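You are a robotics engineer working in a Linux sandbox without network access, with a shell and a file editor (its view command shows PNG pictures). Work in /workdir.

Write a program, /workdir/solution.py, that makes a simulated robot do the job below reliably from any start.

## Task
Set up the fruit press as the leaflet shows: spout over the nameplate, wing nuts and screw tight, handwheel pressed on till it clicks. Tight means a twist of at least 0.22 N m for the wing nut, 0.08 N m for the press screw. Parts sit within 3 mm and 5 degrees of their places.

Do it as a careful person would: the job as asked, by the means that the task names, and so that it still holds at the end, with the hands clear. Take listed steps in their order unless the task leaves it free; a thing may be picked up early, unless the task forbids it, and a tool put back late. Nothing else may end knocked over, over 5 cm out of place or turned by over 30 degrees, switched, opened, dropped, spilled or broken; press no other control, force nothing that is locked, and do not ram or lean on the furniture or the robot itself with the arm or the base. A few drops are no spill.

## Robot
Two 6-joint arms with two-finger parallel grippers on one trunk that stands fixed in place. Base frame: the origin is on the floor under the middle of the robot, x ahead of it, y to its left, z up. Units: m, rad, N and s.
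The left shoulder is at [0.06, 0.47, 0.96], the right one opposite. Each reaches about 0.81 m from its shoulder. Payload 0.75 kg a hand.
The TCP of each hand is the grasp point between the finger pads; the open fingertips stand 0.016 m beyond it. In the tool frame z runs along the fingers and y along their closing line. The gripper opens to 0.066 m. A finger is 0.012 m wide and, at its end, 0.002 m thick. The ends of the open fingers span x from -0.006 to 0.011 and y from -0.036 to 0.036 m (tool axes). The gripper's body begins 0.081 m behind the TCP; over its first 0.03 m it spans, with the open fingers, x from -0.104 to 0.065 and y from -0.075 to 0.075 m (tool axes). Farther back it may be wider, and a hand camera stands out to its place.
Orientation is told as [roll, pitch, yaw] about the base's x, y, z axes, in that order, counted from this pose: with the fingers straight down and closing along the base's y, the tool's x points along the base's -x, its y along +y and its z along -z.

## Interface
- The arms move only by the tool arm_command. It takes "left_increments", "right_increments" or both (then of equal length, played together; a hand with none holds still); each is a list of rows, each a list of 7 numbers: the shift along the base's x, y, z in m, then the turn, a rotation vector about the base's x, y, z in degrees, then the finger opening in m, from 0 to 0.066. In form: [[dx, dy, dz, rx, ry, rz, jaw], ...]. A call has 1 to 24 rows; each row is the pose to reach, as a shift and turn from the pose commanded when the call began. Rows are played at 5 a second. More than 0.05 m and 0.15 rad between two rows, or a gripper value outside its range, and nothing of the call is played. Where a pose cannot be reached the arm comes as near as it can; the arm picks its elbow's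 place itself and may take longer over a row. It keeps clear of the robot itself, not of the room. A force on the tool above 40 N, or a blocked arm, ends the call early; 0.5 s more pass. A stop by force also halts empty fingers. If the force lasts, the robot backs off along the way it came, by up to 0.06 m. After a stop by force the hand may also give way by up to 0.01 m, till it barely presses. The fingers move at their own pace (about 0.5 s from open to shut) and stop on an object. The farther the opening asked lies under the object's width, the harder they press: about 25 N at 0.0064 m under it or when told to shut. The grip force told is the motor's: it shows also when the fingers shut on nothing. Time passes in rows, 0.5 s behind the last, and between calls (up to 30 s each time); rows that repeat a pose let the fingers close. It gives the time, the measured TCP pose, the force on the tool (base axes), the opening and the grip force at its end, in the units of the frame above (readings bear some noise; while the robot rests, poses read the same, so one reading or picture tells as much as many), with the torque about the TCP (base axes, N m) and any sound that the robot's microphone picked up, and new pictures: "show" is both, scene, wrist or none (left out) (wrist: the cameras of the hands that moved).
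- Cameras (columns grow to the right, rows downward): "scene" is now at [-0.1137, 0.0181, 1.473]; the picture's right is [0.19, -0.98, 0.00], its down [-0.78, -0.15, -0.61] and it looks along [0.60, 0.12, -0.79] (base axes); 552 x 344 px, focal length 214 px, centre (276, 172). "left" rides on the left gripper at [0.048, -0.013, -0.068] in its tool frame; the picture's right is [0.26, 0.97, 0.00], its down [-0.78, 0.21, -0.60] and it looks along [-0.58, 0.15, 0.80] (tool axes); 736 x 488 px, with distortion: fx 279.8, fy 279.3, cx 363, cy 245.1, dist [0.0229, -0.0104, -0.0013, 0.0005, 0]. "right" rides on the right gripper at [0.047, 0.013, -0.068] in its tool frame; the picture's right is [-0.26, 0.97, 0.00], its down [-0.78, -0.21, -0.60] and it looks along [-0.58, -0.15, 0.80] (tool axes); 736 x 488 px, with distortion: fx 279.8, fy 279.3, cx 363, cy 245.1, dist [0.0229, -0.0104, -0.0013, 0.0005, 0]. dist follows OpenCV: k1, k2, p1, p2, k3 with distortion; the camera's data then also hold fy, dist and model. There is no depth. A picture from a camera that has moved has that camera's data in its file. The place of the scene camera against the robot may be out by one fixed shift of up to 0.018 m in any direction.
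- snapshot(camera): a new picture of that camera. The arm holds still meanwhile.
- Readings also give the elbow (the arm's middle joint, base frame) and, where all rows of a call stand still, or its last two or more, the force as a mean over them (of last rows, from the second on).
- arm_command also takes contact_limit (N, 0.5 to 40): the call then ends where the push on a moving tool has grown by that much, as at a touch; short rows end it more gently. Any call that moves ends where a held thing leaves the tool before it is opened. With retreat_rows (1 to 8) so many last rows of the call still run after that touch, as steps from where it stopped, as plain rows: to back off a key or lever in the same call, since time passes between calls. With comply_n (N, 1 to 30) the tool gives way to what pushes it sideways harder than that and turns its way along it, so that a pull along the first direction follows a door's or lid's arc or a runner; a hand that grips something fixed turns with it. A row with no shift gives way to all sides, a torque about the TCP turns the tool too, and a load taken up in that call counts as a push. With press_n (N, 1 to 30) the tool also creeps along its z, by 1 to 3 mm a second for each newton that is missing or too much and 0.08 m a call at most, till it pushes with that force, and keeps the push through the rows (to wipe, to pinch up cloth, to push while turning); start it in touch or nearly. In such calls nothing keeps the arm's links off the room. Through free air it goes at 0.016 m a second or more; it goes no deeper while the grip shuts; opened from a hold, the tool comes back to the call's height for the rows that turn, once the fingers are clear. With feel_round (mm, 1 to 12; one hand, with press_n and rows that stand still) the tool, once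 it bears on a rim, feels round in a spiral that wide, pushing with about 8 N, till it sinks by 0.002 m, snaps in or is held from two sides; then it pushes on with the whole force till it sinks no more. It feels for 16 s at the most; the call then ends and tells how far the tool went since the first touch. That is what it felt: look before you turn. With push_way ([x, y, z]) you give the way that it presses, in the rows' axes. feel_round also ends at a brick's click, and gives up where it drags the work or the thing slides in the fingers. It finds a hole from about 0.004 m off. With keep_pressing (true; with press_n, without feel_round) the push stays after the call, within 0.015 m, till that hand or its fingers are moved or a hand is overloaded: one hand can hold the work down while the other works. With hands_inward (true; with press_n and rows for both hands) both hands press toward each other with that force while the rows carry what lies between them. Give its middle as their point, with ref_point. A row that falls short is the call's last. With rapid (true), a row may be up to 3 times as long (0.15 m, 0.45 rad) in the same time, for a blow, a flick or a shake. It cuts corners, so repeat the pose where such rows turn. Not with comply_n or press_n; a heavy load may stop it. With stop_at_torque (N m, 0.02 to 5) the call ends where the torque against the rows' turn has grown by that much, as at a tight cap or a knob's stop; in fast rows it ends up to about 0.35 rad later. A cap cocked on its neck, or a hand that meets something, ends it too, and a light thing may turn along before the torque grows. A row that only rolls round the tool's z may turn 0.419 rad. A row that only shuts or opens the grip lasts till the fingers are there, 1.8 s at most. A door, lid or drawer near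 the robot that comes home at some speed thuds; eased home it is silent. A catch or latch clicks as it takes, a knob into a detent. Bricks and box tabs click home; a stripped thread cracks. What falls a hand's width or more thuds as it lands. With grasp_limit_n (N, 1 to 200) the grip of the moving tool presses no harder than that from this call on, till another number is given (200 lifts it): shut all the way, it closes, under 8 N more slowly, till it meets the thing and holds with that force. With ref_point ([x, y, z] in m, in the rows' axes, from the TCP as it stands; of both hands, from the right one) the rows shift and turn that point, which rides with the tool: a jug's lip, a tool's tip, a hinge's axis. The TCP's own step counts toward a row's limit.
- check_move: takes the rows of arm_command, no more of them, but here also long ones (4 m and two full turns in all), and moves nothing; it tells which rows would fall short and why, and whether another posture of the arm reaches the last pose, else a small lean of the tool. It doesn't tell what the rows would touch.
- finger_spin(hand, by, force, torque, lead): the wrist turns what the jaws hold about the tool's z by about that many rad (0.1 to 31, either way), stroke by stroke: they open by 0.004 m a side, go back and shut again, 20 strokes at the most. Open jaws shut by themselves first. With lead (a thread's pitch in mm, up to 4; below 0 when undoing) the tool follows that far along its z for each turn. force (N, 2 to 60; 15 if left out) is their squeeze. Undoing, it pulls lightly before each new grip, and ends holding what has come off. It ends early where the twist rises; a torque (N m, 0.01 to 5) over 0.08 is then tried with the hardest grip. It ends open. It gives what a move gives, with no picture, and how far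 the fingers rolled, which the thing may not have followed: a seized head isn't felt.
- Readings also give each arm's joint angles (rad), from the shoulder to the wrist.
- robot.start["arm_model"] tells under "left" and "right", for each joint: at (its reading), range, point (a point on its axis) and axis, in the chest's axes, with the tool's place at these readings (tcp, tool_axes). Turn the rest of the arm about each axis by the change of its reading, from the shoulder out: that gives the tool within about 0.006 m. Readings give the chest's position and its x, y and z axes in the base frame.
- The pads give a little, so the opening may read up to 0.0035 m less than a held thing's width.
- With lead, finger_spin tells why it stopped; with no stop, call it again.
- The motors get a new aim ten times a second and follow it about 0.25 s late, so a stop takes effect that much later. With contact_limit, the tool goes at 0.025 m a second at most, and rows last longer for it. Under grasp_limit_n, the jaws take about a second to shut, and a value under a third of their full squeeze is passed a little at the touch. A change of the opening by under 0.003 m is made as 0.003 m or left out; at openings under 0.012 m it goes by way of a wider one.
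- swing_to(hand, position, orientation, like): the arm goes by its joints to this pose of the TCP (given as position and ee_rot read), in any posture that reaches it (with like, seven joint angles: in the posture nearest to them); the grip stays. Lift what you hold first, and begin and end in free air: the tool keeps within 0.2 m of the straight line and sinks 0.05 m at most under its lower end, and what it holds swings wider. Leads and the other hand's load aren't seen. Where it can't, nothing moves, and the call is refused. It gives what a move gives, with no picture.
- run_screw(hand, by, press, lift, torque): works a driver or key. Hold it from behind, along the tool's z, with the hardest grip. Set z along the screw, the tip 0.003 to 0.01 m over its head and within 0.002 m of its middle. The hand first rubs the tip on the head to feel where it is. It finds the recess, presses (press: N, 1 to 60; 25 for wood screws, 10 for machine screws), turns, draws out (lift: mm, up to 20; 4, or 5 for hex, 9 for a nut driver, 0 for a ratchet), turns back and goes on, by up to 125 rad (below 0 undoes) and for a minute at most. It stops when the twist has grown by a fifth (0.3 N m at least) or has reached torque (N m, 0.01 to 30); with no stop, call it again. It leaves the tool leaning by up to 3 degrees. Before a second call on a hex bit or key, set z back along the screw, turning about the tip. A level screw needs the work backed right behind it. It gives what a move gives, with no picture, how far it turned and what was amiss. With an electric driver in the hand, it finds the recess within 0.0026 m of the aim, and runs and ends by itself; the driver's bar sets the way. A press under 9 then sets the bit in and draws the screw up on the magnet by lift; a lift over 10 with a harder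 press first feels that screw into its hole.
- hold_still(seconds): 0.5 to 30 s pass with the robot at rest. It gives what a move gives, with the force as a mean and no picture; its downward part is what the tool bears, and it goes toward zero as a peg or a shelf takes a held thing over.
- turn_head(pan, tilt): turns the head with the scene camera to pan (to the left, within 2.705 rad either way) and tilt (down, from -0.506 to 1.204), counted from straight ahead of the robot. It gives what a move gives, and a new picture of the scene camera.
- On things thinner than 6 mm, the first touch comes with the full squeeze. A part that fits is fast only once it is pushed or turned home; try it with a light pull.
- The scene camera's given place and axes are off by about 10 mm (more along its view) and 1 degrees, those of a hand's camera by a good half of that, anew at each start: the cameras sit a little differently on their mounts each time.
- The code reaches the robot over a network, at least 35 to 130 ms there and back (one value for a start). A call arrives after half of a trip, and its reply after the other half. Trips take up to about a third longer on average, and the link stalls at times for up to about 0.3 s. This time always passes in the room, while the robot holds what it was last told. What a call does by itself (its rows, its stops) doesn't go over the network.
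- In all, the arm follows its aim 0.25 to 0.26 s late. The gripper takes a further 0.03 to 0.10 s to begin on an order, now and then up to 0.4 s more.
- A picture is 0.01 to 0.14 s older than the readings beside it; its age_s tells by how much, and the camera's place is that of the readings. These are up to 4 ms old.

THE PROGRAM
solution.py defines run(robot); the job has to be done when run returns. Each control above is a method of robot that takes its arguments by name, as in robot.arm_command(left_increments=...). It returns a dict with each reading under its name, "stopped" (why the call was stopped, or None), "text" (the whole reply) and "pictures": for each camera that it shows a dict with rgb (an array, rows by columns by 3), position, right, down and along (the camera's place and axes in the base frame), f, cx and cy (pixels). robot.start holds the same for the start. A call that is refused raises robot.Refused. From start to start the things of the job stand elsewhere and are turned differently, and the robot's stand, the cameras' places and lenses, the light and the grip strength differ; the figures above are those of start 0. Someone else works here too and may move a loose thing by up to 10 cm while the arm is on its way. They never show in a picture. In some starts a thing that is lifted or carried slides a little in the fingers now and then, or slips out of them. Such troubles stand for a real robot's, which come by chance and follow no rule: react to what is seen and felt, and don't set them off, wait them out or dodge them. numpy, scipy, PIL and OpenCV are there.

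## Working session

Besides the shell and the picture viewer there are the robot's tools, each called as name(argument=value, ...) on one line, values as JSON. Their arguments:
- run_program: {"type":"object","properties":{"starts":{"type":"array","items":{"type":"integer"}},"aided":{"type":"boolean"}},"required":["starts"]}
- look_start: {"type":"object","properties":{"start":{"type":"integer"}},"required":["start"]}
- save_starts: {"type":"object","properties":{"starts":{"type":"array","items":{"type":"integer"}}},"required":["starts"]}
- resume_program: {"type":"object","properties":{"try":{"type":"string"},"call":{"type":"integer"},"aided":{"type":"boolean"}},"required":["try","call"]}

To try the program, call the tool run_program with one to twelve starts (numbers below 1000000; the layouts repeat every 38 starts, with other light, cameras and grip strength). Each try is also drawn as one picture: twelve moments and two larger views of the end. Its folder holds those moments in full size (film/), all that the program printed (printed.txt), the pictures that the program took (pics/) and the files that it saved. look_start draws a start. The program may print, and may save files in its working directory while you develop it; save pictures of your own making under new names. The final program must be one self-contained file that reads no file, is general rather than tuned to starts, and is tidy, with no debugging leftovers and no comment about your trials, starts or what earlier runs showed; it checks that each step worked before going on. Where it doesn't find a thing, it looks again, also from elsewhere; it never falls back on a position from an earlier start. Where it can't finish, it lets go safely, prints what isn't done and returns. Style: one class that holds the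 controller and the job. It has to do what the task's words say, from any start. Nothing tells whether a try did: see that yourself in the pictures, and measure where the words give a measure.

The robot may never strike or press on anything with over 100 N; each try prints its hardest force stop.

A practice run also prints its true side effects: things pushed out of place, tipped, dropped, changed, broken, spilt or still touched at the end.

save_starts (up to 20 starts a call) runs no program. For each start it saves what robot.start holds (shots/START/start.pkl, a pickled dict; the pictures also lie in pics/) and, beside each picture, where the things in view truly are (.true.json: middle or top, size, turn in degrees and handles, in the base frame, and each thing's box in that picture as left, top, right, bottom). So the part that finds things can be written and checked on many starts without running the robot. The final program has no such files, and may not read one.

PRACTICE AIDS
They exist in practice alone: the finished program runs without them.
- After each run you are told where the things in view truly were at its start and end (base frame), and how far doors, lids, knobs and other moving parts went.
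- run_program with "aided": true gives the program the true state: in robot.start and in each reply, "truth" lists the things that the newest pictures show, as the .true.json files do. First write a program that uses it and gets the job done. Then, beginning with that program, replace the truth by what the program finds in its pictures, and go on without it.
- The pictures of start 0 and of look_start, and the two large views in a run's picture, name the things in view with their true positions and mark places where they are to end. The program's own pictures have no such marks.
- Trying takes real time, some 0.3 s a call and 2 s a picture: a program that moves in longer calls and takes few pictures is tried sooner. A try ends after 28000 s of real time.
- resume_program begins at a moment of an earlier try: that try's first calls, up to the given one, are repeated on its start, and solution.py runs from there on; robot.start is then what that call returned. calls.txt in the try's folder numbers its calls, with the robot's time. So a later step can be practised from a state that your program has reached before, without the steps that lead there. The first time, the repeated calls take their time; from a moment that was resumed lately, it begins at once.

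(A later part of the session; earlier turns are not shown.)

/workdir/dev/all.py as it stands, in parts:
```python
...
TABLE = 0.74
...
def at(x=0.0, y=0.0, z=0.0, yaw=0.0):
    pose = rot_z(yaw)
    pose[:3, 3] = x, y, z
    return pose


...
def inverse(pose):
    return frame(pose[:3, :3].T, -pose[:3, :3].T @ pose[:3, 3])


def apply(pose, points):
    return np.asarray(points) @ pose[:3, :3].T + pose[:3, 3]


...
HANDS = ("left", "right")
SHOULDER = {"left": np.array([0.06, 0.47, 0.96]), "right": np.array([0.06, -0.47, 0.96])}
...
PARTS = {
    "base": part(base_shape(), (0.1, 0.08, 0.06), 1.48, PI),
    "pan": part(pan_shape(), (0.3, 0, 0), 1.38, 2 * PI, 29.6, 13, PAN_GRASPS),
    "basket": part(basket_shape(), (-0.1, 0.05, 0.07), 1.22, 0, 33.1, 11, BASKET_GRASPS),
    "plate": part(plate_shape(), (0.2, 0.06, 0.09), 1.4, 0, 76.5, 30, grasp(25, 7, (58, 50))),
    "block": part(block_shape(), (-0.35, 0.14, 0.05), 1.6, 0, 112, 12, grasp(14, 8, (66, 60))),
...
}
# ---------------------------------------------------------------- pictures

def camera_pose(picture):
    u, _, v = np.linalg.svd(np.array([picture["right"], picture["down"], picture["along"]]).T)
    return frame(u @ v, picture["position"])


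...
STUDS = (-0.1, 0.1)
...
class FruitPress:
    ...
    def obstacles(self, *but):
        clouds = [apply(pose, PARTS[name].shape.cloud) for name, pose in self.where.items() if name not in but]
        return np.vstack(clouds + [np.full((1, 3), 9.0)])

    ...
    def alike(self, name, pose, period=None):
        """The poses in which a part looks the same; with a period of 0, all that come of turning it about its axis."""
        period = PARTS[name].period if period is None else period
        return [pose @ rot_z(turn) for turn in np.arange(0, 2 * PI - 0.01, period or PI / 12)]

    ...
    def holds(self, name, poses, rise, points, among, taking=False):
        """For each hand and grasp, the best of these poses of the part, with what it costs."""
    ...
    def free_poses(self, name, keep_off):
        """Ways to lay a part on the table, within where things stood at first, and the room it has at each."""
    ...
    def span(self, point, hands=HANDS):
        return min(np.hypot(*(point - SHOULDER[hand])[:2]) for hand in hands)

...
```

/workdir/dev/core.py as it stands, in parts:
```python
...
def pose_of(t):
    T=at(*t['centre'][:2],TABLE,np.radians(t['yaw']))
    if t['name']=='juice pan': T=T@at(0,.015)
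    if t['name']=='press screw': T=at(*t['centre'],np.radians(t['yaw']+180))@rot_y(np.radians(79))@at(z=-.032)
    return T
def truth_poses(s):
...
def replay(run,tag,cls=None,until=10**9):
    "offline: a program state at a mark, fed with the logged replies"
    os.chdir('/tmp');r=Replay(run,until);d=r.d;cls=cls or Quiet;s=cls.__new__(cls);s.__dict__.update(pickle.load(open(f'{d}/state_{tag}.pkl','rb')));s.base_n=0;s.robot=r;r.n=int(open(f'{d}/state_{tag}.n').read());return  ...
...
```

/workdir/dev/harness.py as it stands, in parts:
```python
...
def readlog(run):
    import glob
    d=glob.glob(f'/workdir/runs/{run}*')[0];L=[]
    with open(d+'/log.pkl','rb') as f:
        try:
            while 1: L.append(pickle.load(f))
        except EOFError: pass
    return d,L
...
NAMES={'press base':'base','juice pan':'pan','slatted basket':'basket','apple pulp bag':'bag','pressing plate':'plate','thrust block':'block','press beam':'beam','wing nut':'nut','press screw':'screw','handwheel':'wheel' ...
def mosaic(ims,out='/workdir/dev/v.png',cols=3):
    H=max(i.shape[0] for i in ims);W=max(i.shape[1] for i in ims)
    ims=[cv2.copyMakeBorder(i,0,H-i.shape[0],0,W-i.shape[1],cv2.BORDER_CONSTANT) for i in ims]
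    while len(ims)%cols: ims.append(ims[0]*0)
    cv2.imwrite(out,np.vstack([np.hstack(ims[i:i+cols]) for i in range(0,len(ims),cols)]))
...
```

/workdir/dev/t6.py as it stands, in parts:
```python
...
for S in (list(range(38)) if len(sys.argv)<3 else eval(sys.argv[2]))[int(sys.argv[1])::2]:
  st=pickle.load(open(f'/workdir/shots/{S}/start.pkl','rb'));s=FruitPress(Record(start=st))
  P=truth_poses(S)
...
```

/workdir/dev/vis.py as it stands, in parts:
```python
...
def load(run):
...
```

```bash
cd /workdir; grep -n "" runs/039_start195/dev.txt | awk -F: '{ $1=""; print }' | awk '$1>=325 && $1<=470' | cut -c1-170 | grep -v "search\|sight .* \(base\|pan\|block\|beam\|nut.\|wheel\|holder\|screw\) " | head -90
```

```text
 326 sight left basket 0.79 86 0.3 True [0.1 1.1 0. ]
 326 sight left plate 0.0 134 0.0 False [0. 0. 0.]
 328 sight left basket 0.71 62 0.2 True [ 0.3  0.4 -0.1]
 328 sight left plate 0.0 49 0.0 False [0. 0. 0.]
 330 sight left basket 0.82 66 0.4 True [-1.1  1.3  0. ]
 330 sight left plate 0.01 109 0.0 False [0. 0. 0.]
 332 sight left plate 0.0 144 0.0 False [0. 0. 0.]
 334 sight left plate 0.0 144 0.0 False [0. 0. 0.]
 336 sight left plate 0.0 117 0.0 False [0. 0. 0.]
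 339 sight right basket 0.72 178 0.4 True [0.  0.1 0.1]
 341 sight right basket 0.72 71 0.5 True [ 0.1 -0.  -0. ]
 343 sight right basket 0.76 174 0.5 True [-0.2  0.  -0.1]
 345 PLAN bag right last 0.02 lean 0.0 drawback 0.0 1.9 s
 347 sight right bag 0.9 101 0.7 True [-0.4  0.1  0.6]
 349 sight right bag 0.93 92 0.3 True [ 0.1 -0.1  0. ]
 350 settle True 1 [-0.3  0.6  8.6  0.2 -0.1  0.3] -> [-0.1  0.8  0.5 -0.   0.1  0.1]
 353 descend 3 [ 0.7  0.2  0.5  0.   0.  -0.1] [0.8 0.5 1.4]
 353 settle True 0 [ 0.7  0.2  0.5  0.   0.  -0.1] -> [ 0.7  0.2  0.5  0.   0.  -0.1]
 356 hold bag 0.95 65 [ 0.1 -0.1 -0.1 -0.5 -0.3 -0. ] w 0.0168
 358 hold bag 0.96 64 [-0.3  0.1  0.3  0.3  0.5  0. ] w 0.0168
 358 sight right basket 0.81 47 0.4 True [ 0.1 -0.1 -0. ]
 361 descend 3 [-0.4  0.2 -0.6  0.   0.2 -0.1] [-1.5 -1.  -1.1]
 362 hold bag 0.93 64 [ 0.  -0.  -0.1 -0.3  0.  -0. ] w 0.0168
 362 sight right basket 0.85 61 0.6 True [ 0.1 -0.1 -0. ]
 364 descend 2 [ 0.5 -0.2  0.7 -0.2  0.  -0.1] [-0.8 -0.8 -2.1]
 364 settle True 0 [ 0.5 -0.2  0.7 -0.2  0.  -0.1] -> [ 0.5 -0.2  0.7 -0.2  0.  -0.1]
 369 descend 5 [-0.4 -1.3 -3.4 -0.3  0.1  0.2] [-2.6 -2.6 -2. ]
 371 descend 2 [ 1.5  1.5 36.   0.7 -0.6  0.1] [ 0.   0.4 16. ]
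 372 hold bag 0.92 65 [-2.3 -0.4  0.2 -0.1  2.4  0. ] w 0.0168
 374 hold bag 0.95 66 [-0.2  0.1  0.1  0.1  0.2  0. ] w 0.0168
 374 sight right basket 0.73 89 0.7 True [0.7 2.6 0.1]
 374 descend 0 [  0.2  -1.5 -10.7  -1.1   1.7   0.5] [-2.7 -2.2  9.3]
 375 hold bag 0.95 66 [ 0. -0. -0. -0. -0. -0.] w 0.0168
 377 hold bag 0.96 66 [ 0.   0.  -0.1  0.   0.  -0. ] w 0.0168
 377 sight right basket 0.76 90 0.8 True [0.3 2.9 0.1]
 377 descend 0 [  0.2  -1.6 -10.8  -1.5   1.9   0.1] [-6.2 -4.5  9.1]
 378 hold bag 0.96 66 [-0.  0.  0.  0.  0.  0.] w 0.0168
 380 hold bag 0.96 65 [ 0.1  0.1 -0.   0.1 -0.1  0. ] w 0.0168
 380 sight right basket 0.76 95 0.9 True [-0.4  3.5  0. ]
 380 TROUBLE put on the bag the bag does not go into its place
 384 hold bag 0.94 65 [-0.   0.1  0.1  0.  -0.1  0. ] w 0.0168
 386 hold bag 0.96 65 [ 0.1 -0.  -0.1  0.1 -0.1  0. ] w 0.0168
 389 descend 3 [ 2.  -0.6  0.6 -0.1 -0.4 -0.2] [0.2 0.4 0.1]
 393 descend 4 [ 1.1 -0.3 12.5  0.2 -0.2 -0.2] [-2.  -3.9 19.7]
 397 sight right bag 0.88 95 0.4 True [-0.3 -0.4  0.4]
 399 PLAN bag right last 0.02 lean 0.0 drawback 0.0 1.2 s
 401 sight right bag 0.88 101 0.4 True [0.1 0.3 0.3]
 403 sight right bag 0.9 94 0.4 True [-0.   0.1  0.2]
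 404 settle True 1 [ 1.5  1.2  9.5  0.4 -0.2  0. ] -> [ 0.9  0.7  0.9  0.3 -0.1  0.1]
 408 descend 4 [-0.7 -0.  -0.6 -0.3  0.2 -0.1] [ 0.4 -0.1  1.9]
 408 settle True 0 [-0.7 -0.  -0.6 -0.3  0.2 -0.1] -> [-0.7 -0.  -0.6 -0.3  0.2 -0.1]
 411 hold bag 0.9 64 [ 0.2 -0.   0.  -0.3 -0.7 -0. ] w 0.0168
 413 hold bag 0.93 64 [-0.2  0.1  0.2  0.2  0.2  0. ] w 0.0168
 413 sight right basket 0.84 57 1.7 True [ 0.4 -1.8  0.1]
 414 descend 1 [-1.2 -0.1  0.  -0.3  0.2  0.2] [ 5.2  6.7 -1.4]
 415 hold bag 0.92 64 [ 0.   0.  -0.1  0.   0.   0. ] w 0.0168
 415 sight right basket 0.86 59 0.2 True [ 0.  -0.1 -0.1]
 417 descend 2 [ 0.1 -0.6 -0.7  0.2 -0.2 -0.1] [ 1.7  2.6 -0.7]
 417 settle True 0 [ 0.1 -0.6 -0.7  0.2 -0.2 -0.1] -> [ 0.1 -0.6 -0.7  0.2 -0.2 -0.1]
 423 descend 6 [ 0.3  0.7  0.3  0.1 -0.1 -0.2] [ 0.8  0.6 -0.6]
 425 descend 2 [ 0.6  1.2 36.   0.4 -0.4  0.1] [ 0.3 -1.  15.4]
 426 hold bag 0.9 64 [-1.4 -0.3  0.2 -0.4  1.6 -0. ] w 0.0168
 428 hold bag 0.94 64 [ 0.1  0.1 -0.   0.1 -0.   0. ] w 0.0168
 428 sight right basket 0.81 91 1.1 True [ 0.2  4.2 -0. ]
 428 descend 0 [ -0.6  -3.5 -10.9  -0.6   0.4   0.9] [-5.2 -3.2  7.2]
 429 hold bag 0.94 64 [ 0. -0.  0. -0. -0.  0.] w 0.0168
 431 hold bag 0.92 64 [ 0.2  0.2  0.   0.2 -0.3  0. ] w 0.0168
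 431 sight right basket 0.77 87 1.0 True [-0.9  3.8 -0. ]
 431 descend 0 [  2.1  -3.1 -10.8  -0.8   0.7   0.4] [-6.2 -5.6  8.4]
 432 hold bag 0.92 64 [ 0. -0.  0.  0.  0.  0.] w 0.0168
 434 hold bag 0.95 64 [ 0. -0.  0.  0.  0.  0.] w 0.0168
 434 sight right basket 0.83 93 1.2 True [ 1.4  4.7 -0. ]
 434 TROUBLE put on the bag the bag does not go into its place
 438 hold bag 0.93 64 [ 0.1 -0.   0.  -0.1 -0.1 -0. ] w 0.0168
 440 hold bag 0.93 64 [ 0.2 -0.1 -0.1 -0.1 -0.2 -0. ] w 0.0168
 444 descend 4 [ 1.7  0.8  0.5  0.2 -0.2  0. ] [ 1.5  0.8 -0.3]
 448 descend 4 [ 0.2 -0.3 12.3  0.2 -0.  -0.1] [-3.5 -3.6 25. ]
 452 sight right bag 0.85 93 0.4 True [ 0.1 -0.2  0.5]
 454 PLAN bag right last 0.02 lean 0.0 drawback 0.0 1.5 s
 456 sight right bag 0.88 101 0.4 True [0.1 0.2 0.4]
 458 sight right bag 0.91 95 0.6 True [-0.2 -0.1  0.1]
 459 settle True 1 [ 1.1  0.7  9.6  0.5 -0.7  0.1] -> [ 0.2  0.8  0.4  0.4 -0.  -0.2]
 462 descend 3 [-0.4  0.7  0.  -0.1  0.1 -0.2] [0.8 0.1 1.8]
 462 settle True 0 [-0.4  0.7  0.  -0.1  0.1 -0.2] -> [-0.4  0.7  0.  -0.1  0.1 -0.2]
 465 hold bag 0.93 65 [ 0.2 -0.3  0.  -0.9 -0.5 -0. ] w 0.0168
 467 hold bag 0.92 65 [-0.1  0.3  0.1  0.8 -0.   0.1] w 0.0168
 467 sight right basket 0.9 52 0.9 True [0.5 0.9 0.1]
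 468 descend 1 [-0.5  0.3 -0.3 -0.   0.2  0.3] [ 1.5  1.9 -0.8]
 469 hold bag 0.94 65 [ 0.1  0.2 -0.   0.4 -0.4  0. ] w 0.0168
 469 sight right basket 0.92 59 0.3 True [ 0.  0. -0.]
```

```bash
cd /workdir; grep "search .* \(bag\|plate\)\|sight .* \(bag\|plate\)\|hold bag\|PLAN\|TROUBLE\|MARK" runs/039_start195/dev.txt | awk '$1<=345' | cut -c1-150 | head -90
```

```text
4 search left plate 1.38 [0.437 0.479]
4 search left bag 1.18 [0.431 0.46 ]
6 search left plate 0.33 [0.455 0.459]
6 search left bag 1.08 [ 0.84  -0.005]
8 search left plate 1.41 [0.439 0.473]
8 search left bag 0.79 [0.505 0.242]
10 sight left plate 0.77 144 1.3 True [-0.3 -1.4  0.2]
10 search left bag 1.49 [0.431 0.465]
12 sight left plate 0.9 144 1.0 True [-0.4 -0.5  0.7]
12 search left bag 1.63 [0.433 0.466]
14 sight left plate 1.0 34 1.0 True [ 0.2 -0.1 -0.1]
14 sight left bag 0.58 77 2.1 False [0. 0. 0.]
27 MARK partsf 52.1 []
27 PLAN nut1 right [ 0.57 -0.28] 1.16 lean 0.0 drawback 0.0 2.9 s
54 PLAN nut2 right [ 0.31 -0.26] 1.1 lean 0.0 drawback 0.0 1.5 s
79 PLAN beam left [0.51 0.4 ] 1.18 lean 0.0 drawback 0.0 1.3 s
86 sight left bag 0.25 35 0.9 False [0. 0. 0.]
86 PLAN beam left [0.51 0.4 ] 1.16 lean 0.0 drawback 0.0 1.6 s
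165 MARK reachd 254.9 []
179 MARK nameplatef 286.8 []
179 PLAN pan left last 1.69 lean 36.0 drawback 0.0 2.3 s
223 MARK panp 347.2 [([-0.1, 0.1, 0.0], 0.782, 0)]
223 PLAN basket right last 0.06 lean 0.0 drawback 0.0 2.1 s
256 MARK basketp 391.2 [([0.3, 0.9, -93.0], 0.809, 0)]
256 PLAN bag left last 1.89 lean 30.0 drawback 0.0 2.4 s
259 sight left bag 0.72 101 3.9 True [ 4.2  1.6 -0.7]
261 sight left bag 0.65 81 4.8 True [ 0.9  0.8 -5.5]
267 hold bag 0.79 50 [ 1.2 -0.6 -3.4 -0.4 -0.4  0.1] w 0.0086
270 hold bag 0.88 47 [-0.9  0.2  0.1  0.4  3.4  0.2] w 0.0086
273 hold bag 0.85 47 [-0.1 -0.1  0.2  0.   0.4  0. ] w 0.0086
289 hold bag 0.88 47 [-1.8 -0.   0.1 -0.1  5.9  0.1] w 0.0086
293 sight left bag 0.73 73 3.0 True [-1.5  1.6  5.6]
293 TROUBLE put on the bag the bag does not sit in its place
302 sight right bag 0.46 67 0.8 False [0. 0. 0.]
304 sight right bag 0.39 61 0.8 False [0. 0. 0.]
304 sight right bag 0.73 49 2.4 True [ -5.7  -1.  -12. ]
304 TROUBLE put on the bag there is no way to carry the bag
311 sight right bag 0.58 60 3.2 False [0. 0. 0.]
313 sight right plate 0.0 26 0.0 False [0. 0. 0.]
313 search right bag 1.0 [ 0.716 -0.28 ]
315 sight right plate 0.17 120 0.5 False [0. 0. 0.]
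315 search right bag 0.53 [0.714 0.047]
317 search right bag 0.86 [0.717 0.042]
319 search right bag 0.68 [ 0.755 -0.314]
321 search right bag 0.81 [ 0.775 -0.051]
323 search right bag 0.78 [ 0.856 -0.372]
326 sight left plate 0.0 134 0.0 False [0. 0. 0.]
326 search left bag 0.94 [0.707 0.04 ]
328 sight left plate 0.0 49 0.0 False [0. 0. 0.]
328 search left bag 0.77 [0.706 0.036]
330 sight left plate 0.01 109 0.0 False [0. 0. 0.]
330 search left bag 0.37 [0.579 0.069]
332 sight left plate 0.0 144 0.0 False [0. 0. 0.]
332 search left bag 0.16 [0.342 0.415]
334 sight left plate 0.0 144 0.0 False [0. 0. 0.]
334 search left bag 0.2 [0.627 0.475]
336 sight left plate 0.0 117 0.0 False [0. 0. 0.]
336 search left bag 1.15 [0.802 0.475]
339 search right bag 0.77 [0.711 0.033]
341 search right bag 0.81 [ 0.826 -0.178]
343 search right bag 1.47 [ 0.253 -0.335]
345 search right bag 1.66 [ 0.253 -0.334]
345 PLAN bag right last 0.02 lean 0.0 drawback 0.0 1.9 s
```

```bash
cd /workdir; awk '$1>=130 && $1<=232' runs/039_start205/dev.txt | grep -v "sight .* \(block\|beam\|nut.\|wheel\|holder\|screw\|bag\|basket\|plate\) " | cut -c1-190 | tail -50; echo; awk '$1>=370 && $1<=413' runs/039_start201/dev.txt | cut -c1-260
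```

```text
175 sight left pan 0.27 130 2.6 False [0. 0. 0.]
175 PLAN pan left last 2.8 lean 48.0 drawback 0.0 1.4 s
178 sight left pan 0.16 137 2.0 False [0. 0. 0.]
178 search left pan 0.0 
180 sight left base 0.86 145 0.7 True [-0.6  0.  -0.1]
180 search left pan 0.83 [0.513 0.114]
182 sight left base 0.78 40 0.6 True [0.4 0.4 0. ]
182 search left pan 0.3 [0.659 0.099]
184 sight left base 0.65 275 0.9 False [0. 0. 0.]
184 search left pan 0.76 [0.512 0.129]
186 sight left base 0.89 245 0.7 True [-0.6  0.2 -0.3]
186 search left pan 0.96 [0.512 0.129]
188 sight left base 0.8 213 0.4 True [ 0.  -0.2 -0.1]
188 search left pan 1.09 [0.503 0.134]
190 sight left base 1.0 52 0.5 True [-0.2 -0.2  0.3]
190 search left pan 0.78 [0.507 0.129]
192 sight left base 0.85 20 0.8 True [-0.   0.3 -0.5]
192 search left pan 0.24 [0.207 0.737]
194 sight left base 0.65 40 1.9 False [0. 0. 0.]
194 search left pan 0.19 [0.579 0.298]
196 sight left base 0.79 19 0.9 False [0. 0. 0.]
196 search left pan 0.78 [0.508 0.111]
199 sight right base 0.84 416 0.7 True [-0.5 -0.4  0.2]
199 search right pan 0.25 [0.414 0.196]
201 sight right base 0.9 229 0.7 True [-0.2  0.   0.3]
201 search right pan 0.7 [0.507 0.132]
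203 sight right base 0.87 422 0.5 True [-0.2  0.3 -0.3]
203 search right pan 0.39 [0.241 0.22 ]
205 sight right base 0.73 111 0.6 True [-0.3 -0.3  0.3]
205 search right pan 0.34 [ 0.494 -0.468]
207 sight right base 0.8 125 0.5 True [ 0.2 -0.   0.2]
207 search right pan 0.34 [ 0.542 -0.458]
209 sight right base 0.84 220 0.5 True [ 0.2 -0.3  0.1]
209 search right pan 0.32 [ 0.553 -0.775]
212 sight left base 0.86 212 0.9 True [-0.3 -0.3 -0.5]
212 search left pan 0.9 [0.514 0.116]
214 sight left base 0.93 46 0.6 True [0.4 0.3 0.2]
214 search left pan 0.2 [0.649 0.097]
216 sight left base 0.73 248 0.6 True [-0.1 -0.4  0.3]
216 search left pan 0.79 [0.508 0.13 ]
216 TROUBLE put on the pan not found: pan
223 sight right base 0.85 358 0.4 True [0.2 0.1 0.2]
226 sight left base 0.85 150 0.3 True [-0.  -0.2 -0.2]
226 search left pan 0.85 [0.513 0.115]
228 sight left base 0.97 30 0.7 True [ 0.4  0.5 -0.1]
228 search left pan 0.31 [0.659 0.102]
230 sight left base 0.66 274 0.5 False [0. 0. 0.]
230 search left pan 0.79 [0.509 0.13 ]
232 sight left base 0.82 213 0.7 True [-0.2 -0.2 -0.4]
232 search left pan 0.9 [0.512 0.117]

371 descend 2 [-0.9  1.8 -2.1 -0.   0.1  0. ] [-0.2  0.8 -1.2]
372 hold beam 0.91 146 [-0. -0.  0. -0.  0. -0.] w 0.0317
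372 sight right base 0.97 32 0.5 True [-0.2  0.2  0.1]
372 sight right pan 0.86 85 0.3 True [-0.1 -0.  -0.1]
374 descend 2 [ 0.8 -0.2 -0.5 -0.2  0.1 -0.2] [ 0.1  0.3 -1. ]
376 settle True 2 [ 0.8 -0.2 -0.5 -0.2  0.1 -0.2] -> [ 0.1 -0.3 -1.8 -0.2  0.2 -0. ]
379 descend 3 [-1.1 -0.4 -1.8 -0.3  0.3 -0. ] [ 2.8  3.  -4.1]
381 descend 2 [-0.5 -0.1  0.7 -0.1  0.1 -0. ] [ 0.3  1.4 -1.3]
383 descend 2 [-0.1  0.4  1.3 -0.  -0.1 -0. ] [-0.3  1.9  8.6]
384 hold beam 0.9 130 [ 0.  -0.  -0.1 -0.1 -0.  -0. ] w 0.0317
388 sight right base 0.84 87 0.4 True [-0.1  0.2  0.4]
388 sight right pan 0.91 132 0.5 True [-0.  -0.1 -0.1]
388 sight right beam 0.9 137 0.2 True [ 0.  -0.4 -0.3]
388 SEATED beam [ 0.1  0.1 -1.  -0.1  0.1 -0. ] 0.15993130184934537
388 MARK beamp 529.9 [([0.0, 0.0, 0.0], 0.902, 0)]
388 PLAN nut1 left last 1.63 lean 12.0 drawback 0.0 2.9 s
391 sight left nut1 0.78 97 0.7 True [-0.2 -0.6 -0.6]
393 sight left nut1 0.89 97 0.4 True [ 0.2 -0.2 -0.3]
394 settle True 1 [ 0.9  0.8  8.3  0.  -0.4  0.5] -> [ 0.1  1.  -0.4  0.2 -0.2  0.6]
396 STOP ["left hand out of reach, approached as far as the arm can: row 1 (row 1: the arm would meet the robot's body; s"]
396 TROUBLE put on the nut1 the hand was stopped
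403 sight right base 0.8 212 1.1 True [ 0.5  1.1 -0. ]
403 PLAN nut1 left last 1.59 lean 12.0 drawback 0.0 3.9 s
407 sight left nut1 0.84 98 0.4 True [-0.1 -0.1 -0.3]
409 sight left nut1 0.9 97 0.4 True [-0.2 -0.1 -0.2]
410 settle True 1 [ 2.7  1.3  9.9  0.1 -0.3  0.3] -> [ 0.9  0.6  0.7  0.1 -0.3  0.4]
412 STOP ["left hand out of reach, approached as far as the arm can: row 1 (row 1: the arm would meet the robot's body; s"]
412 TROUBLE put on the nut1 the hand was stopped
```

```bash
cd /workdir; awk '$1>=27 && $1<=178' runs/039_start205/dev.txt | grep "PLAN\|pan\|TOW\|PULL\|MARK\|STOP" | cut -c1-190 | tail -40; cd dev; python3 - <<'EOF'
from core import *
d,L=readlog('039_start205');last=None
for i,(n,k,r) in enumerate(L[:200]):
    T=[t for t in r.get('truth') or [] if t['name']=='juice pan']
    if T and (last is None or np.abs(np.subtract(T[0]['centre'],last)).max()>.003): last=T[0]['centre'];print(i,n,last,T[0]['yaw'],T[0]['tilt'])
EOF
```

```text
27 sight right pan 1.0 28 0.6 True [0.1 0.2 0.1]
27 MARK partsf 54.5 []
27 TOW [-147.4   -5.4   -0.2    0.1   -0.3   40. ]
27 PLAN beam right [ 0.52 -0.58] 1.15 lean 0.0 drawback 0.0 1.2 s
53 PLAN nut1 right [ 0.52 -0.52] 1.83 lean 12.0 drawback 0.0 1.1 s
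92 PULLED right 0.1 [-0.0694 -0.0095 -0.    ] [-0.0675 -0.0154 -0.    ] 0.0151
108 PULLED left 0.1 [-0.0697 -0.007  -0.    ] [-0.0989 -0.0267 -0.    ] 0.0149
121 PULLED left 0.1 [-0.0514  0.0134 -0.    ] [-0.0486  0.0192 -0.    ] 0.0147
133 PULLED right -0.1 [-0.0206 -0.0157  0.    ] [-0.02   -0.0205 -0.    ] 0.0145
136 MARK reachd 215.4 []
152 MARK nameplatef 251.7 []
152 PLAN pan left [0.5  0.12] 4.93 lean 24.0 drawback 0.0 2.6 s
155 sight left pan 0.95 114 1.6 True [ 1.4  0.3 -0.9]
157 sight left pan 0.97 88 1.1 True [ 0.6  0.  -0.3]
163 hold pan 0.87 37 [-0.8  0.7 -0.9  0.9  0.6  0.1] w 0.0025
165 hold pan 0.9 36 [ 0.  -0.  -0.2 -0.1  0.1  0.1] w 0.0025
175 sight left pan 0.27 130 2.6 False [0. 0. 0.]
175 PLAN pan left last 2.8 lean 48.0 drawback 0.0 1.4 s
178 sight left pan 0.16 137 2.0 False [0. 0. 0.]
178 search left pan 0.0 
0 start [0.633, 0.193, 0.752] -89.0 0
162 arm_command [0.63, 0.195, 0.776] -89.0 2
164 arm_command [0.493, 0.111, 0.791] -45.0 1
166 arm_command [0.494, 0.11, 0.778] -45.0 0
172 arm_command [0.497, 0.112, 0.775] -42.0 16
173 arm_command [0.493, 0.118, 0.774] -40.0 15
```

```bash
cd /workdir; for p in pan basket plate block; do for d in runs/039_*; do echo $(basename $d) $(grep "SEATED $p" $d/dev.txt | tail -1 | cut -c1-45) $(grep "MARK ${p}p" $d/dev.txt | cut -d' ' -f5-); done; done
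```

```text
039_start190 225 SEATED pan [ 1. -0.4 -0. -0.1 0. -0.2 [([0.8, 0.2, 0.0], 0.782, 0)]
039_start192 157 SEATED pan [-0.7 -1.3 0.1 -0.1 -0.1 -0.3 [([-1.0, -1.2, 0.0], 0.782, 0)]
039_start193 127 SEATED pan [-0.4 1.6 -0.4 0.1 -0. 0. [([0.2, 2.0, 0.0], 0.782, 0)]
039_start194 183 SEATED pan [-0.3 1.9 -0.1 -0.2 0. -1.2 [([0.5, 2.8, -1.0], 0.782, 0)]
039_start195 223 SEATED pan [ 0.2 -0. 0.6 -0.1 0.1 -0. [([-0.1, 0.1, 0.0], 0.782, 0)]
039_start198 158 SEATED pan [-1.1 -0.1 -0.4 0. -0.1 -0.3 [([-1.6, 0.1, 0.0], 0.782, 0)]
039_start200 266 SEATED pan [ 0.3 0.3 0.1 -0.1 -0.1 -2.2 [([-0.0, 0.9, -2.0], 0.782, 0)]
039_start201 202 SEATED pan [ 0.3 -2. -0.4 0.2 -0. 0.4 [([-0.4, -1.8, 1.0], 0.782, 0)]
039_start202 193 SEATED pan [ 0.7 -0.2 -0.2 -0. 0. -0.2 [([0.8, 0.0, 0.0], 0.782, 0)]
039_start204 127 SEATED pan [-0.2 0.8 -0.5 0.1 -0.1 -0.2 [([-0.7, 0.9, 0.0], 0.782, 0)]
039_start205
039_start206 152 SEATED pan [ 1.6 0.3 -0.3 0.1 -0.1 -0.1 [([1.7, -0.2, 0.0], 0.782, 0)]
039_start190 259 SEATED basket [ -2.1 -0.3 1.3 -0. [([-2.2, 0.5, 109.0], 0.809, 0)]
039_start192 189 SEATED basket [ 1.1 -0.8 1. -0.4 -0.3 3 [([1.1, -0.9, 14.0], 0.809, 0)]
039_start193 163 SEATED basket [ 0. 0.6 1.2 -0. [([1.0, 1.0, 20.0], 0.809, 0)]
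039_start194 218 SEATED basket [ -0.6 -0.4 1.4 0.4 [([0.0, 0.0, -118.0], 0.809, 0)]
039_start195 256 SEATED basket [ 0.7 -0.6 0.7 -0.6 [([0.3, 0.9, -93.0], 0.809, 0)]
039_start198 190 SEATED basket [ 0.4 -0.5 1. -0. - [([0.0, 0.0, 50.0], 0.809, 0)]
039_start200 313 SEATED basket [ -0.6 0.4 1. 0.2 - [([-1.1, 0.9, 171.0], 0.809, 0)]
039_start201 238 SEATED basket [ -0. -0.8 1.5 -0.1 - [([0.3, -1.0, -42.0], 0.809, 0)]
039_start202 228 SEATED basket [ -0.2 0.7 1.3 -0.2 - [([-0.1, 1.0, 26.0], 0.809, 0)]
039_start204 161 SEATED basket [ 0. 1.4 0.6 -0. [([-0.8, 1.2, 65.0], 0.809, 0)]
039_start205
039_start206 182 SEATED basket [ -1.1 0.4 1.5 -0.1 - [([-0.9, 1.1, 179.0], 0.809, 0)]
039_start190 352 SEATED plate [ 0. 1.3 -0.4 0.2 -0.2 90 [([-0.1, 1.4, 115.0], 0.839, 0)]
039_start192 277 SEATED plate [ -0.6 -1.2 -0.7 -0.1 [([0.1, -1.0, 49.0], 0.839, 0)]
039_start193 247 SEATED plate [ 0.5 0.2 -1.1 -0.7 [([1.0, 1.0, 145.0], 0.839, 0)]
039_start194 296 SEATED plate [-0.3 1.2 -0.1 0.1 0.1 75 [([-1.2, 1.6, 130.0], 0.839, 0)]
039_start195
039_start198 264 SEATED plate [-0.6 -0.5 -0.9 -0.2 -0.4 59 [([-1.2, -0.8, 174.0], 0.839, 0)]
039_start200 396 SEATED plate [ 0.4 0.1 -0.5 0.3 -0.2 45 [([0.0, 0.0, -34.0], 0.839, 0)]
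039_start201 320 SEATED plate [ -1.2 -0.8 -0.1 -0.2 [([-1.6, -1.5, 175.0], 0.839, 0)]
039_start202 305 SEATED plate [ 0.6 0.4 -0.8 -0.2 [([-0.1, 2.0, 169.0], 0.839, 0)]
039_start204 252 SEATED plate [ 1.3 0.7 -1.1 -0.3 [([0.2, 1.0, 3.0], 0.839, 0)]
039_start205
039_start206 257 SEATED plate [-0.9 0.3 -0.9 0.4 -0.4 29 [([-0.9, 1.1, -102.0], 0.839, 0)]
039_start190 384 SEATED block [ 0.2 0.8 -0.4 -0.6 0.1 90 [([-0.3, 2.8, 158.0], 0.865, 0)]
039_start192 306 SEATED block [ -0.8 -0.8 -1. -0.8 [([0.1, -1.0, 119.0], 0.865, 0)]
039_start193 281 SEATED block [-1.3 -1.5 -0.4 -0.3 0.5 45 [([0.0, 0.0, 78.0], 0.865, 0)]
039_start194 332 SEATED block [ 0.4 0.8 -0.6 -0.4 -0.6 75 [([-0.4, 2.2, 70.0], 0.865, 0)]
039_start195
039_start198 295 SEATED block [ 0. -1.1 -0.7 -1. 0. 59 [([-1.2, -0.8, 167.0], 0.865, 0)]
039_start200 426 SEATED block [ 0.1 -0.4 -0.2 -0.4 0.9 45 [([0.0, 0.0, 163.0], 0.865, 0)]
039_start201 353 SEATED block [ -0.5 -0.2 -0.8 0.2 [([-1.6, -1.5, 150.0], 0.865, 0)]
039_start202 350 SEATED block [ 0.9 -0. -1. -0.1 0. 30 [([0.9, 1.1, -85.0], 0.865, 0)]
039_start204 287 SEATED block [ -0.7 0.3 -0.8 0.6 [([0.2, 1.0, -118.0], 0.865, 0)]
039_start205
039_start206 288 SEATED block [-0.6 -0.3 -0.1 0.4 0.5 29 [([-0.9, 1.1, 127.0], 0.865, 0)]
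```

```bash
cd /workdir; python3 - <<'EOF'
import glob,re
for p in ('pan','basket','bag','plate','block'):
  for d in sorted(glob.glob('runs/039_*')):
    L=open(d+'/dev.txt').read().split('\n')
    I=[i for i,l in enumerate(L) if ' SEATED '+p in l]
    if not I: continue
    i=I[0];D=[l for l in L[:i] if ' descend ' in l][-2:];H=[l for l in L[:i] if ' hold ' in l][-1]
    f=lambda l:[np for np in re.findall(r'\[([^\]]*)\]',l)]
    g=lambda s,n=3:' '.join(f'{float(x):5.1f}' for x in s.split()[:n])
    print(p,d[-3:],'|',g(f(D[0])[0],2),'|',g(f(D[1])[0]),'F',g(f(D[1])[1]),'| hold',g(f(H)[0]),'| seated',g(f(L[i])[0],2))
EOF
```

```text
pan 190 |   0.7  -0.1 |  -0.2  -0.6   2.5 F  -2.8   2.1   7.4 | hold  -0.3  -0.1  -3.0 | seated   1.0  -0.4
pan 192 |  -0.3   0.1 |   0.8  -0.9   2.6 F  -0.9  -0.6  11.6 | hold   0.9   0.6   0.2 | seated  -0.7  -1.3
pan 193 |  -0.5   0.8 |   1.3  -0.1  -1.1 F   1.1  -1.2   9.3 | hold  -0.0   0.0  -0.2 | seated  -0.4   1.6
pan 194 |   0.7  -0.0 |   0.7  -0.3   2.2 F  -0.1   1.3   7.9 | hold   0.3  -0.2   0.1 | seated  -0.3   1.9
pan 195 |   0.3   0.2 |   0.6  -0.7   2.1 F  -1.3   1.7   7.1 | hold  -0.2  -0.1   0.3 | seated   0.2  -0.0
pan 198 |  -0.2  -0.5 |   0.5  -1.0   1.6 F   2.5  -4.6   6.9 | hold   0.1  -0.1  -0.1 | seated  -1.1  -0.1
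pan 200 |   0.5   0.2 |   0.6  -0.2   2.4 F  -0.9   1.3   8.5 | hold   0.9   0.6   4.9 | seated   0.6   1.1
pan 201 |   0.4   0.4 |   1.2  -1.0   1.8 F   0.0   0.1   8.4 | hold   0.2  -0.1  -0.3 | seated   0.3  -2.0
pan 202 |  -1.4  -0.1 |  -0.3  -0.8   1.7 F  -0.5  -0.7   9.2 | hold  -0.1   0.1   0.1 | seated   0.7  -0.2
pan 204 |   0.4  -0.2 |   0.9   0.0   1.4 F   2.1  -0.7   6.3 | hold   0.1  -0.2  -0.1 | seated  -0.2   0.8
pan 206 |  -1.1   0.3 |   0.3  -1.0   1.7 F  -1.5   0.4   7.1 | hold   0.2  -0.1   0.0 | seated   1.6   0.3
basket 190 |   0.8   0.6 |   1.3   1.0   2.5 F   1.4   1.3   9.1 | hold  -0.6   0.4   0.3 | seated  -2.1  -0.3
basket 192 |   0.4  -0.2 |   0.4   0.5   2.4 F  -2.2  -3.6   6.4 | hold  -0.2  -0.3   0.2 | seated   1.1  -0.8
basket 193 |   0.3  -0.4 |   0.6  -0.1   1.8 F   3.1   3.2  11.3 | hold  -1.3  -1.5  -0.8 | seated   0.0   0.6
basket 194 |   0.4  -0.5 |  -0.0   0.5   1.0 F   0.4   1.1   7.1 | hold   0.0   0.2   0.3 | seated  -0.6  -0.4
basket 195 |   0.4  -0.9 |   0.7  -0.6   2.4 F  -2.0  -2.5   7.8 | hold  -2.5   2.5   2.7 | seated   0.7  -0.6
basket 198 |  -0.6  -1.3 |   0.1  -0.0   0.1 F   4.8   3.2   6.5 | hold   1.7  -0.9  -0.9 | seated   0.4  -0.5
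basket 200 |  -0.2   0.9 |   0.0   0.8   3.3 F  -1.1   0.5   8.5 | hold   0.5  -0.6   0.3 | seated  -0.6   0.4
basket 201 |  -1.7  -0.0 |   0.8  -0.3   1.0 F   1.1   1.1  10.9 | hold  -0.3   0.0   0.1 | seated  -0.0  -0.8
basket 202 |  -0.6  -0.1 |   0.3   0.5   1.0 F   0.2  -0.8   6.1 | hold  -0.1   0.0   0.3 | seated  -0.2   0.7
basket 204 |   1.4   0.2 |   1.3   0.0   2.3 F   1.9   1.6   8.0 | hold   0.2  -0.0  -0.2 | seated   0.0   1.4
basket 206 |  -0.2  -0.3 |   0.3   1.3   1.1 F   0.0   1.4   7.2 | hold  -0.5  -0.2   0.2 | seated  -1.1   0.4
bag 190 |  -0.7  -0.4 |  -0.2   2.2   2.9 F   1.9   1.4   8.4 | hold  -0.8  -1.1   0.2 | seated  -2.6  -1.3
bag 192 |   0.2  -0.5 |   0.9   1.3   3.0 F   0.6   0.8   9.4 | hold   0.5  -0.2  -0.0 | seated   2.0  -0.2
bag 193 |  -0.3  -0.8 |   0.2   0.1   2.8 F  -0.2   0.0   6.8 | hold  -0.1  -0.1  -0.0 | seated  -0.0  -0.4
bag 194 |   0.5  -0.2 |   0.4   1.0   3.0 F   1.4   3.4   8.9 | hold   0.9  -0.8   0.1 | seated  -1.3  -0.1
bag 195 |  -0.6   0.6 |  -0.0  -0.2  -0.1 F  -1.7   4.1  -0.5 | hold  -1.8  -0.0   0.1 | seated  -1.0   0.9
bag 198 |   0.1   0.3 |   0.5   1.0   3.2 F   1.2   2.1   8.0 | hold  -0.8  -0.4   0.1 | seated   0.6  -0.1
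bag 200 |  -0.3   0.3 |   0.1   2.0   2.9 F  -2.6   0.0  10.5 | hold   0.8   0.4  -0.3 | seated  -2.4   1.9
bag 201 |  -0.0  -0.5 |   0.8   0.8   3.6 F  -1.3  -0.5   8.3 | hold  -0.2  -0.5   0.0 | seated   0.0   0.2
bag 202 |  -1.3  -1.1 |   0.1   1.7   2.8 F   0.6   1.9  10.6 | hold  -0.2  -0.6   0.1 | seated  -0.9  -0.8
bag 204 |   0.4   0.5 |   1.3   1.1   3.1 F  -0.1   0.3   8.9 | hold   0.2  -0.4  -0.1 | seated  -0.6   0.7
bag 206 |  -0.6  -0.5 |   1.3   0.7   4.1 F  -0.6  -0.5   7.9 | hold   0.1   0.2   0.0 | seated  -0.4   1.0
plate 190 |  -0.3   1.2 |   0.7  -0.4   1.3 F   2.6  -1.7   7.7 | hold   0.2  -0.1   0.0 | seated   0.0   1.3
plate 192 |  -0.5   0.5 |   0.9  -0.8   1.3 F   0.2  -0.4   6.8 | hold  -0.1  -0.1   0.2 | seated  -0.6  -1.2
plate 193 |   0.4  -0.4 |   0.8  -0.9   1.1 F  -1.2   0.4   7.8 | hold   0.3  -0.1  -0.3 | seated   0.5   0.2
plate 194 |   0.8   0.3 |   1.0  -0.3   1.6 F   1.7  -1.1   7.4 | hold  -0.0  -0.1   0.1 | seated  -0.3   1.2
plate 198 |   0.2   0.6 |   1.2  -1.4   1.6 F   0.1  -0.8   9.0 | hold   0.7  -0.2  -0.3 | seated  -0.6  -0.5
plate 200 |   0.1   0.5 |  -0.1   0.2   1.3 F   1.1  -1.8  10.4 | hold   0.1  -0.2   0.3 | seated   0.4   0.1
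plate 201 |  -1.4   0.6 |   0.5  -1.0   1.5 F   1.2  -2.6   6.7 | hold   0.2  -0.0   0.1 | seated  -1.2  -0.8
plate 202 |  -0.2   1.2 |   0.6  -0.7   1.8 F   0.3  -2.4   7.8 | hold   0.5   0.2  -0.6 | seated   0.6   0.4
plate 204 |   0.6  -0.0 |   0.9  -1.3   1.2 F   0.1  -2.4   8.8 | hold   0.6   0.0  -0.2 | seated   1.3   0.7
plate 206 |   0.3   0.4 |   0.5   0.2   1.6 F   0.7  -1.7   9.5 | hold   0.9   0.1  -0.4 | seated  -0.9   0.3
block 190 |  -0.0   0.3 |   0.3  -0.7   1.4 F  -1.3   1.3   6.8 | hold  -0.2  -0.0   0.1 | seated   0.2   0.8
block 192 |  -0.5   1.1 |  -0.2  -0.2   1.0 F   2.2  -2.8   9.3 | hold  -0.3  -0.0   0.2 | seated  -0.8  -0.8
block 193 |  -0.6   0.3 |  -0.6   0.3   0.6 F  -1.7   2.1   2.3 | hold  -0.1   0.1   0.1 | seated  -1.3  -1.5
block 194 |   0.3   0.5 |   0.7  -0.1   1.8 F  -0.1   0.6   8.8 | hold   0.1   0.1  -0.2 | seated   0.4   0.8
block 198 |   0.6  -0.3 |   0.6  -0.4   0.6 F   1.3  -3.3   7.6 | hold   0.2  -0.1   0.3 | seated   0.0  -1.1
block 200 |  -0.0   0.6 |  -0.1  -0.1   1.3 F   1.3  -0.6   9.3 | hold  -0.1   0.1  -0.0 | seated   0.1  -0.4
block 201 |  -0.2  -0.1 |   0.0  -0.5   1.5 F  -1.0   1.3   6.6 | hold  -0.0  -0.0   0.0 | seated  -0.5  -0.2
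block 202 |  -0.1  -0.4 |   0.1  -0.3   1.5 F   1.9  -3.3   7.3 | hold   0.3  -0.0  -0.1 | seated   0.9  -0.0
block 204 |  -0.1   0.6 |  -0.4   0.2  -1.4 F   1.9  -1.9   6.4 | hold  -0.1   0.1  -0.0 | seated  -0.7   0.3
block 206 |   0.4  -0.4 |   0.2   0.1   1.5 F   2.1  -2.7   8.8 | hold  -0.1   0.1   0.1 | seated  -0.6  -0.3
```

```bash
cd /workdir/dev; cat > t30.py <<'EOF'
from core import *
s=replay('039_start190','nut1t');name='nut2';spec=PARTS[name]
print(s.table,s.where[name][:3,3],s.where['base'][:3,3],s.studs)
goals=[p for stud in STUDS if stud!=s.studs['nut1'] for p in s.alike(name,s.where['base']@at(stud,0,spec.seat+spec.proud),0)]
print(goals[0][:3,3],s.span(goals[0][:3,3]))
pts=s.obstacles(name);every=list(itertools.product(HANDS,range(len(spec.grasps))));firm=[k for k in every if spec.grasps[k[1]].drawback<1]
src=s.holds(name,s.alike(name,s.where[name]),.03,pts,every,True);tg=s.holds(name,goals,spec.entry-spec.proud+.012,pts,firm)
print({k:round(v.cost,1) for k,v in src.items() if v.cost<1.5});print({k:round(v.cost,1) for k,v in tg.items()})
free=s.free_poses(name,());print(len(free))
from exp import draw_plan
import matplotlib;matplotlib.use('Agg');import matplotlib.pyplot as P
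P.figure(figsize=(9,5))
for n,p in s.where.items(): c=apply(p,PARTS[n].footprint);P.plot(-c[:,1],c[:,0],'k')
P.plot(-free[:,1],free[:,0],'g.',ms=2)
for h in HANDS:
  for r in (.54,.62): a=np.linspace(-1.5,1.5);P.plot(-SHOULDER[h][1]+r*np.sin(a),.06+r*np.cos(a),'r:')
P.axis('equal');P.xlim(-.7,.7);P.savefig('/workdir/dev/v.png',dpi=70)
EOF
python3 t30.py
```

```text
(array([ 0.3406, -0.4187]), array([0.7429, 0.599 ])) [ 0.4773 -0.3694  0.74  ] [0.416  0.0839 0.7405] {'nut1': 0.1}
[0.4961 0.1444 0.9135] 0.5442285957429563
{('right', 1): np.float64(0.9), ('right', 2): np.float64(0.8), ('right', 3): np.float64(0.7), ('right', 4): np.float64(0.6), ('right', 5): np.float64(0.5), ('right', 6): np.float64(0.4), ('right', 7): np.float64(0.3), ('right', 8): np.float64(0.1), ('right', 9): np.float64(0.3), ('right', 10): np.float64(0.4), ('right', 11): np.float64(0.5), ('right', 24): np.float64(1.4), ('right', 25): np.float64(1.3), ('right', 26): np.float64(1.2), ('right', 27): np.float64(1.1), ('right', 28): np.float64(1.0), ('right', 29): np.float64(1.1), ('right', 30): np.float64(1.3), ('right', 47): np.float64(1.4), ('right', 48): np.float64(1.3), ('right', 49): np.float64(1.5), ('right', 67): np.float64(1.4), ('right', 68): np.float64(1.3), ('right', 69): np.float64(1.4)}
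{('left', 0): np.float64(1.1), ('left', 1): np.float64(0.9), ('left', 2): np.float64(0.8), ('left', 3): np.float64(0.7), ('left', 4): np.float64(0.6), ('left', 5): np.float64(0.5), ('left', 6): np.float64(0.4), ('left', 7): np.float64(0.3), ('left', 8): np.float64(1.0), ('left', 9): np.float64(0.1), ('left', 10): np.float64(0.2), ('left', 11): np.float64(0.3), ('left', 12): np.float64(0.5), ('left', 13): np.float64(0.7), ('left', 14): np.float64(0.9), ('left', 15): np.float64(1.0), ('left', 16): np.float64(1.5), ('left', 17): np.float64(1.6), ('left', 18): np.float64(1.7), ('left', 19): np.float64(1.8), ('right', 18): np.float64(2.6), ('right', 19): np.float64(2.8)}
8460Traceback (most recent call last):
  File "/workdir/dev/t30.py", line 11, in <module>
    import matplotlib;matplotlib.use('Agg');import matplotlib.pyplot as P
    ^^^^^^^^^^^^^^^^^
ModuleNotFoundError: No module named 'matplotlib'
```

```bash
cd /workdir/dev; sed -i '/^import matplotlib/,$d' t30.py; cat >> t30.py <<'EOF'
def plot(s,free=None,out='/workdir/dev/v.png'):
    im=np.full((500,900,3),255,np.uint8);u=lambda p:np.c_[450-np.atleast_2d(p)[:,1]*600,560-np.atleast_2d(p)[:,0]*600].astype(np.int32)
    for n,p in s.where.items(): c=u(apply(p,PARTS[n].footprint));cv2.polylines(im,[c],True,(0,0,0));cv2.putText(im,n,tuple(map(int,c.mean(0))),0,.35,(200,0,0))
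    if free is not None:
        for q in u(free): cv2.circle(im,tuple(map(int,q)),1,(0,160,0))
    for h in HANDS:
        for r in (.54,.62): cv2.circle(im,tuple(map(int,u(SHOULDER[h])[0])),int(r*600),(0,0,255))
    cv2.imwrite(out,im)
plot(s,free)
EOF
python3 t30.py | tail -1; grep "PLAN nut" ../runs/039_start190/dev.txt
```

```text
8460
424 PLAN nut1 left last 0.15 lean 0.0 drawback 0.0 1.4 s
```

View /workdir/dev/v.png

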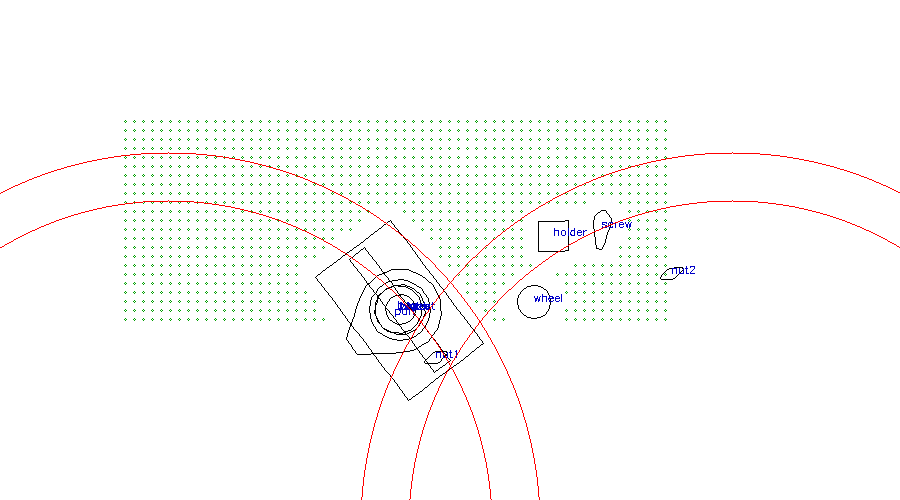

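```bash
cd /workdir/dev; python3 - <<'EOF'
from core import *
ims=[]
for S in (0,10,15,23,11,8):
    st=pickle.load(open(f'/workdir/shots/{S}/start.pkl','rb'));p=st['pictures']['scene'];im=p['rgb'][:,:,::-1].copy();C=camera_pose(p)
    P=truth_poses(S)
    for x in (.2,.3,.4):
        q=apply(inverse(C),np.c_[np.full(30,x),np.linspace(-.8,.8,30),np.full(30,TABLE)]);u=q[:,:2]/q[:,2:]*p['f']+[p['cx'],p['cy']]
        for a in u: cv2.circle(im,tuple(map(int,a)),1,(0,0,255),-1)
    cv2.putText(im,f"L{S} holder {P['holder'][:2,3].round(2)}",(3,14),0,.5,(0,255,255),1);ims.append(im)
mosaic(ims,cols=3)
EOF
```

```text
(no output)
```

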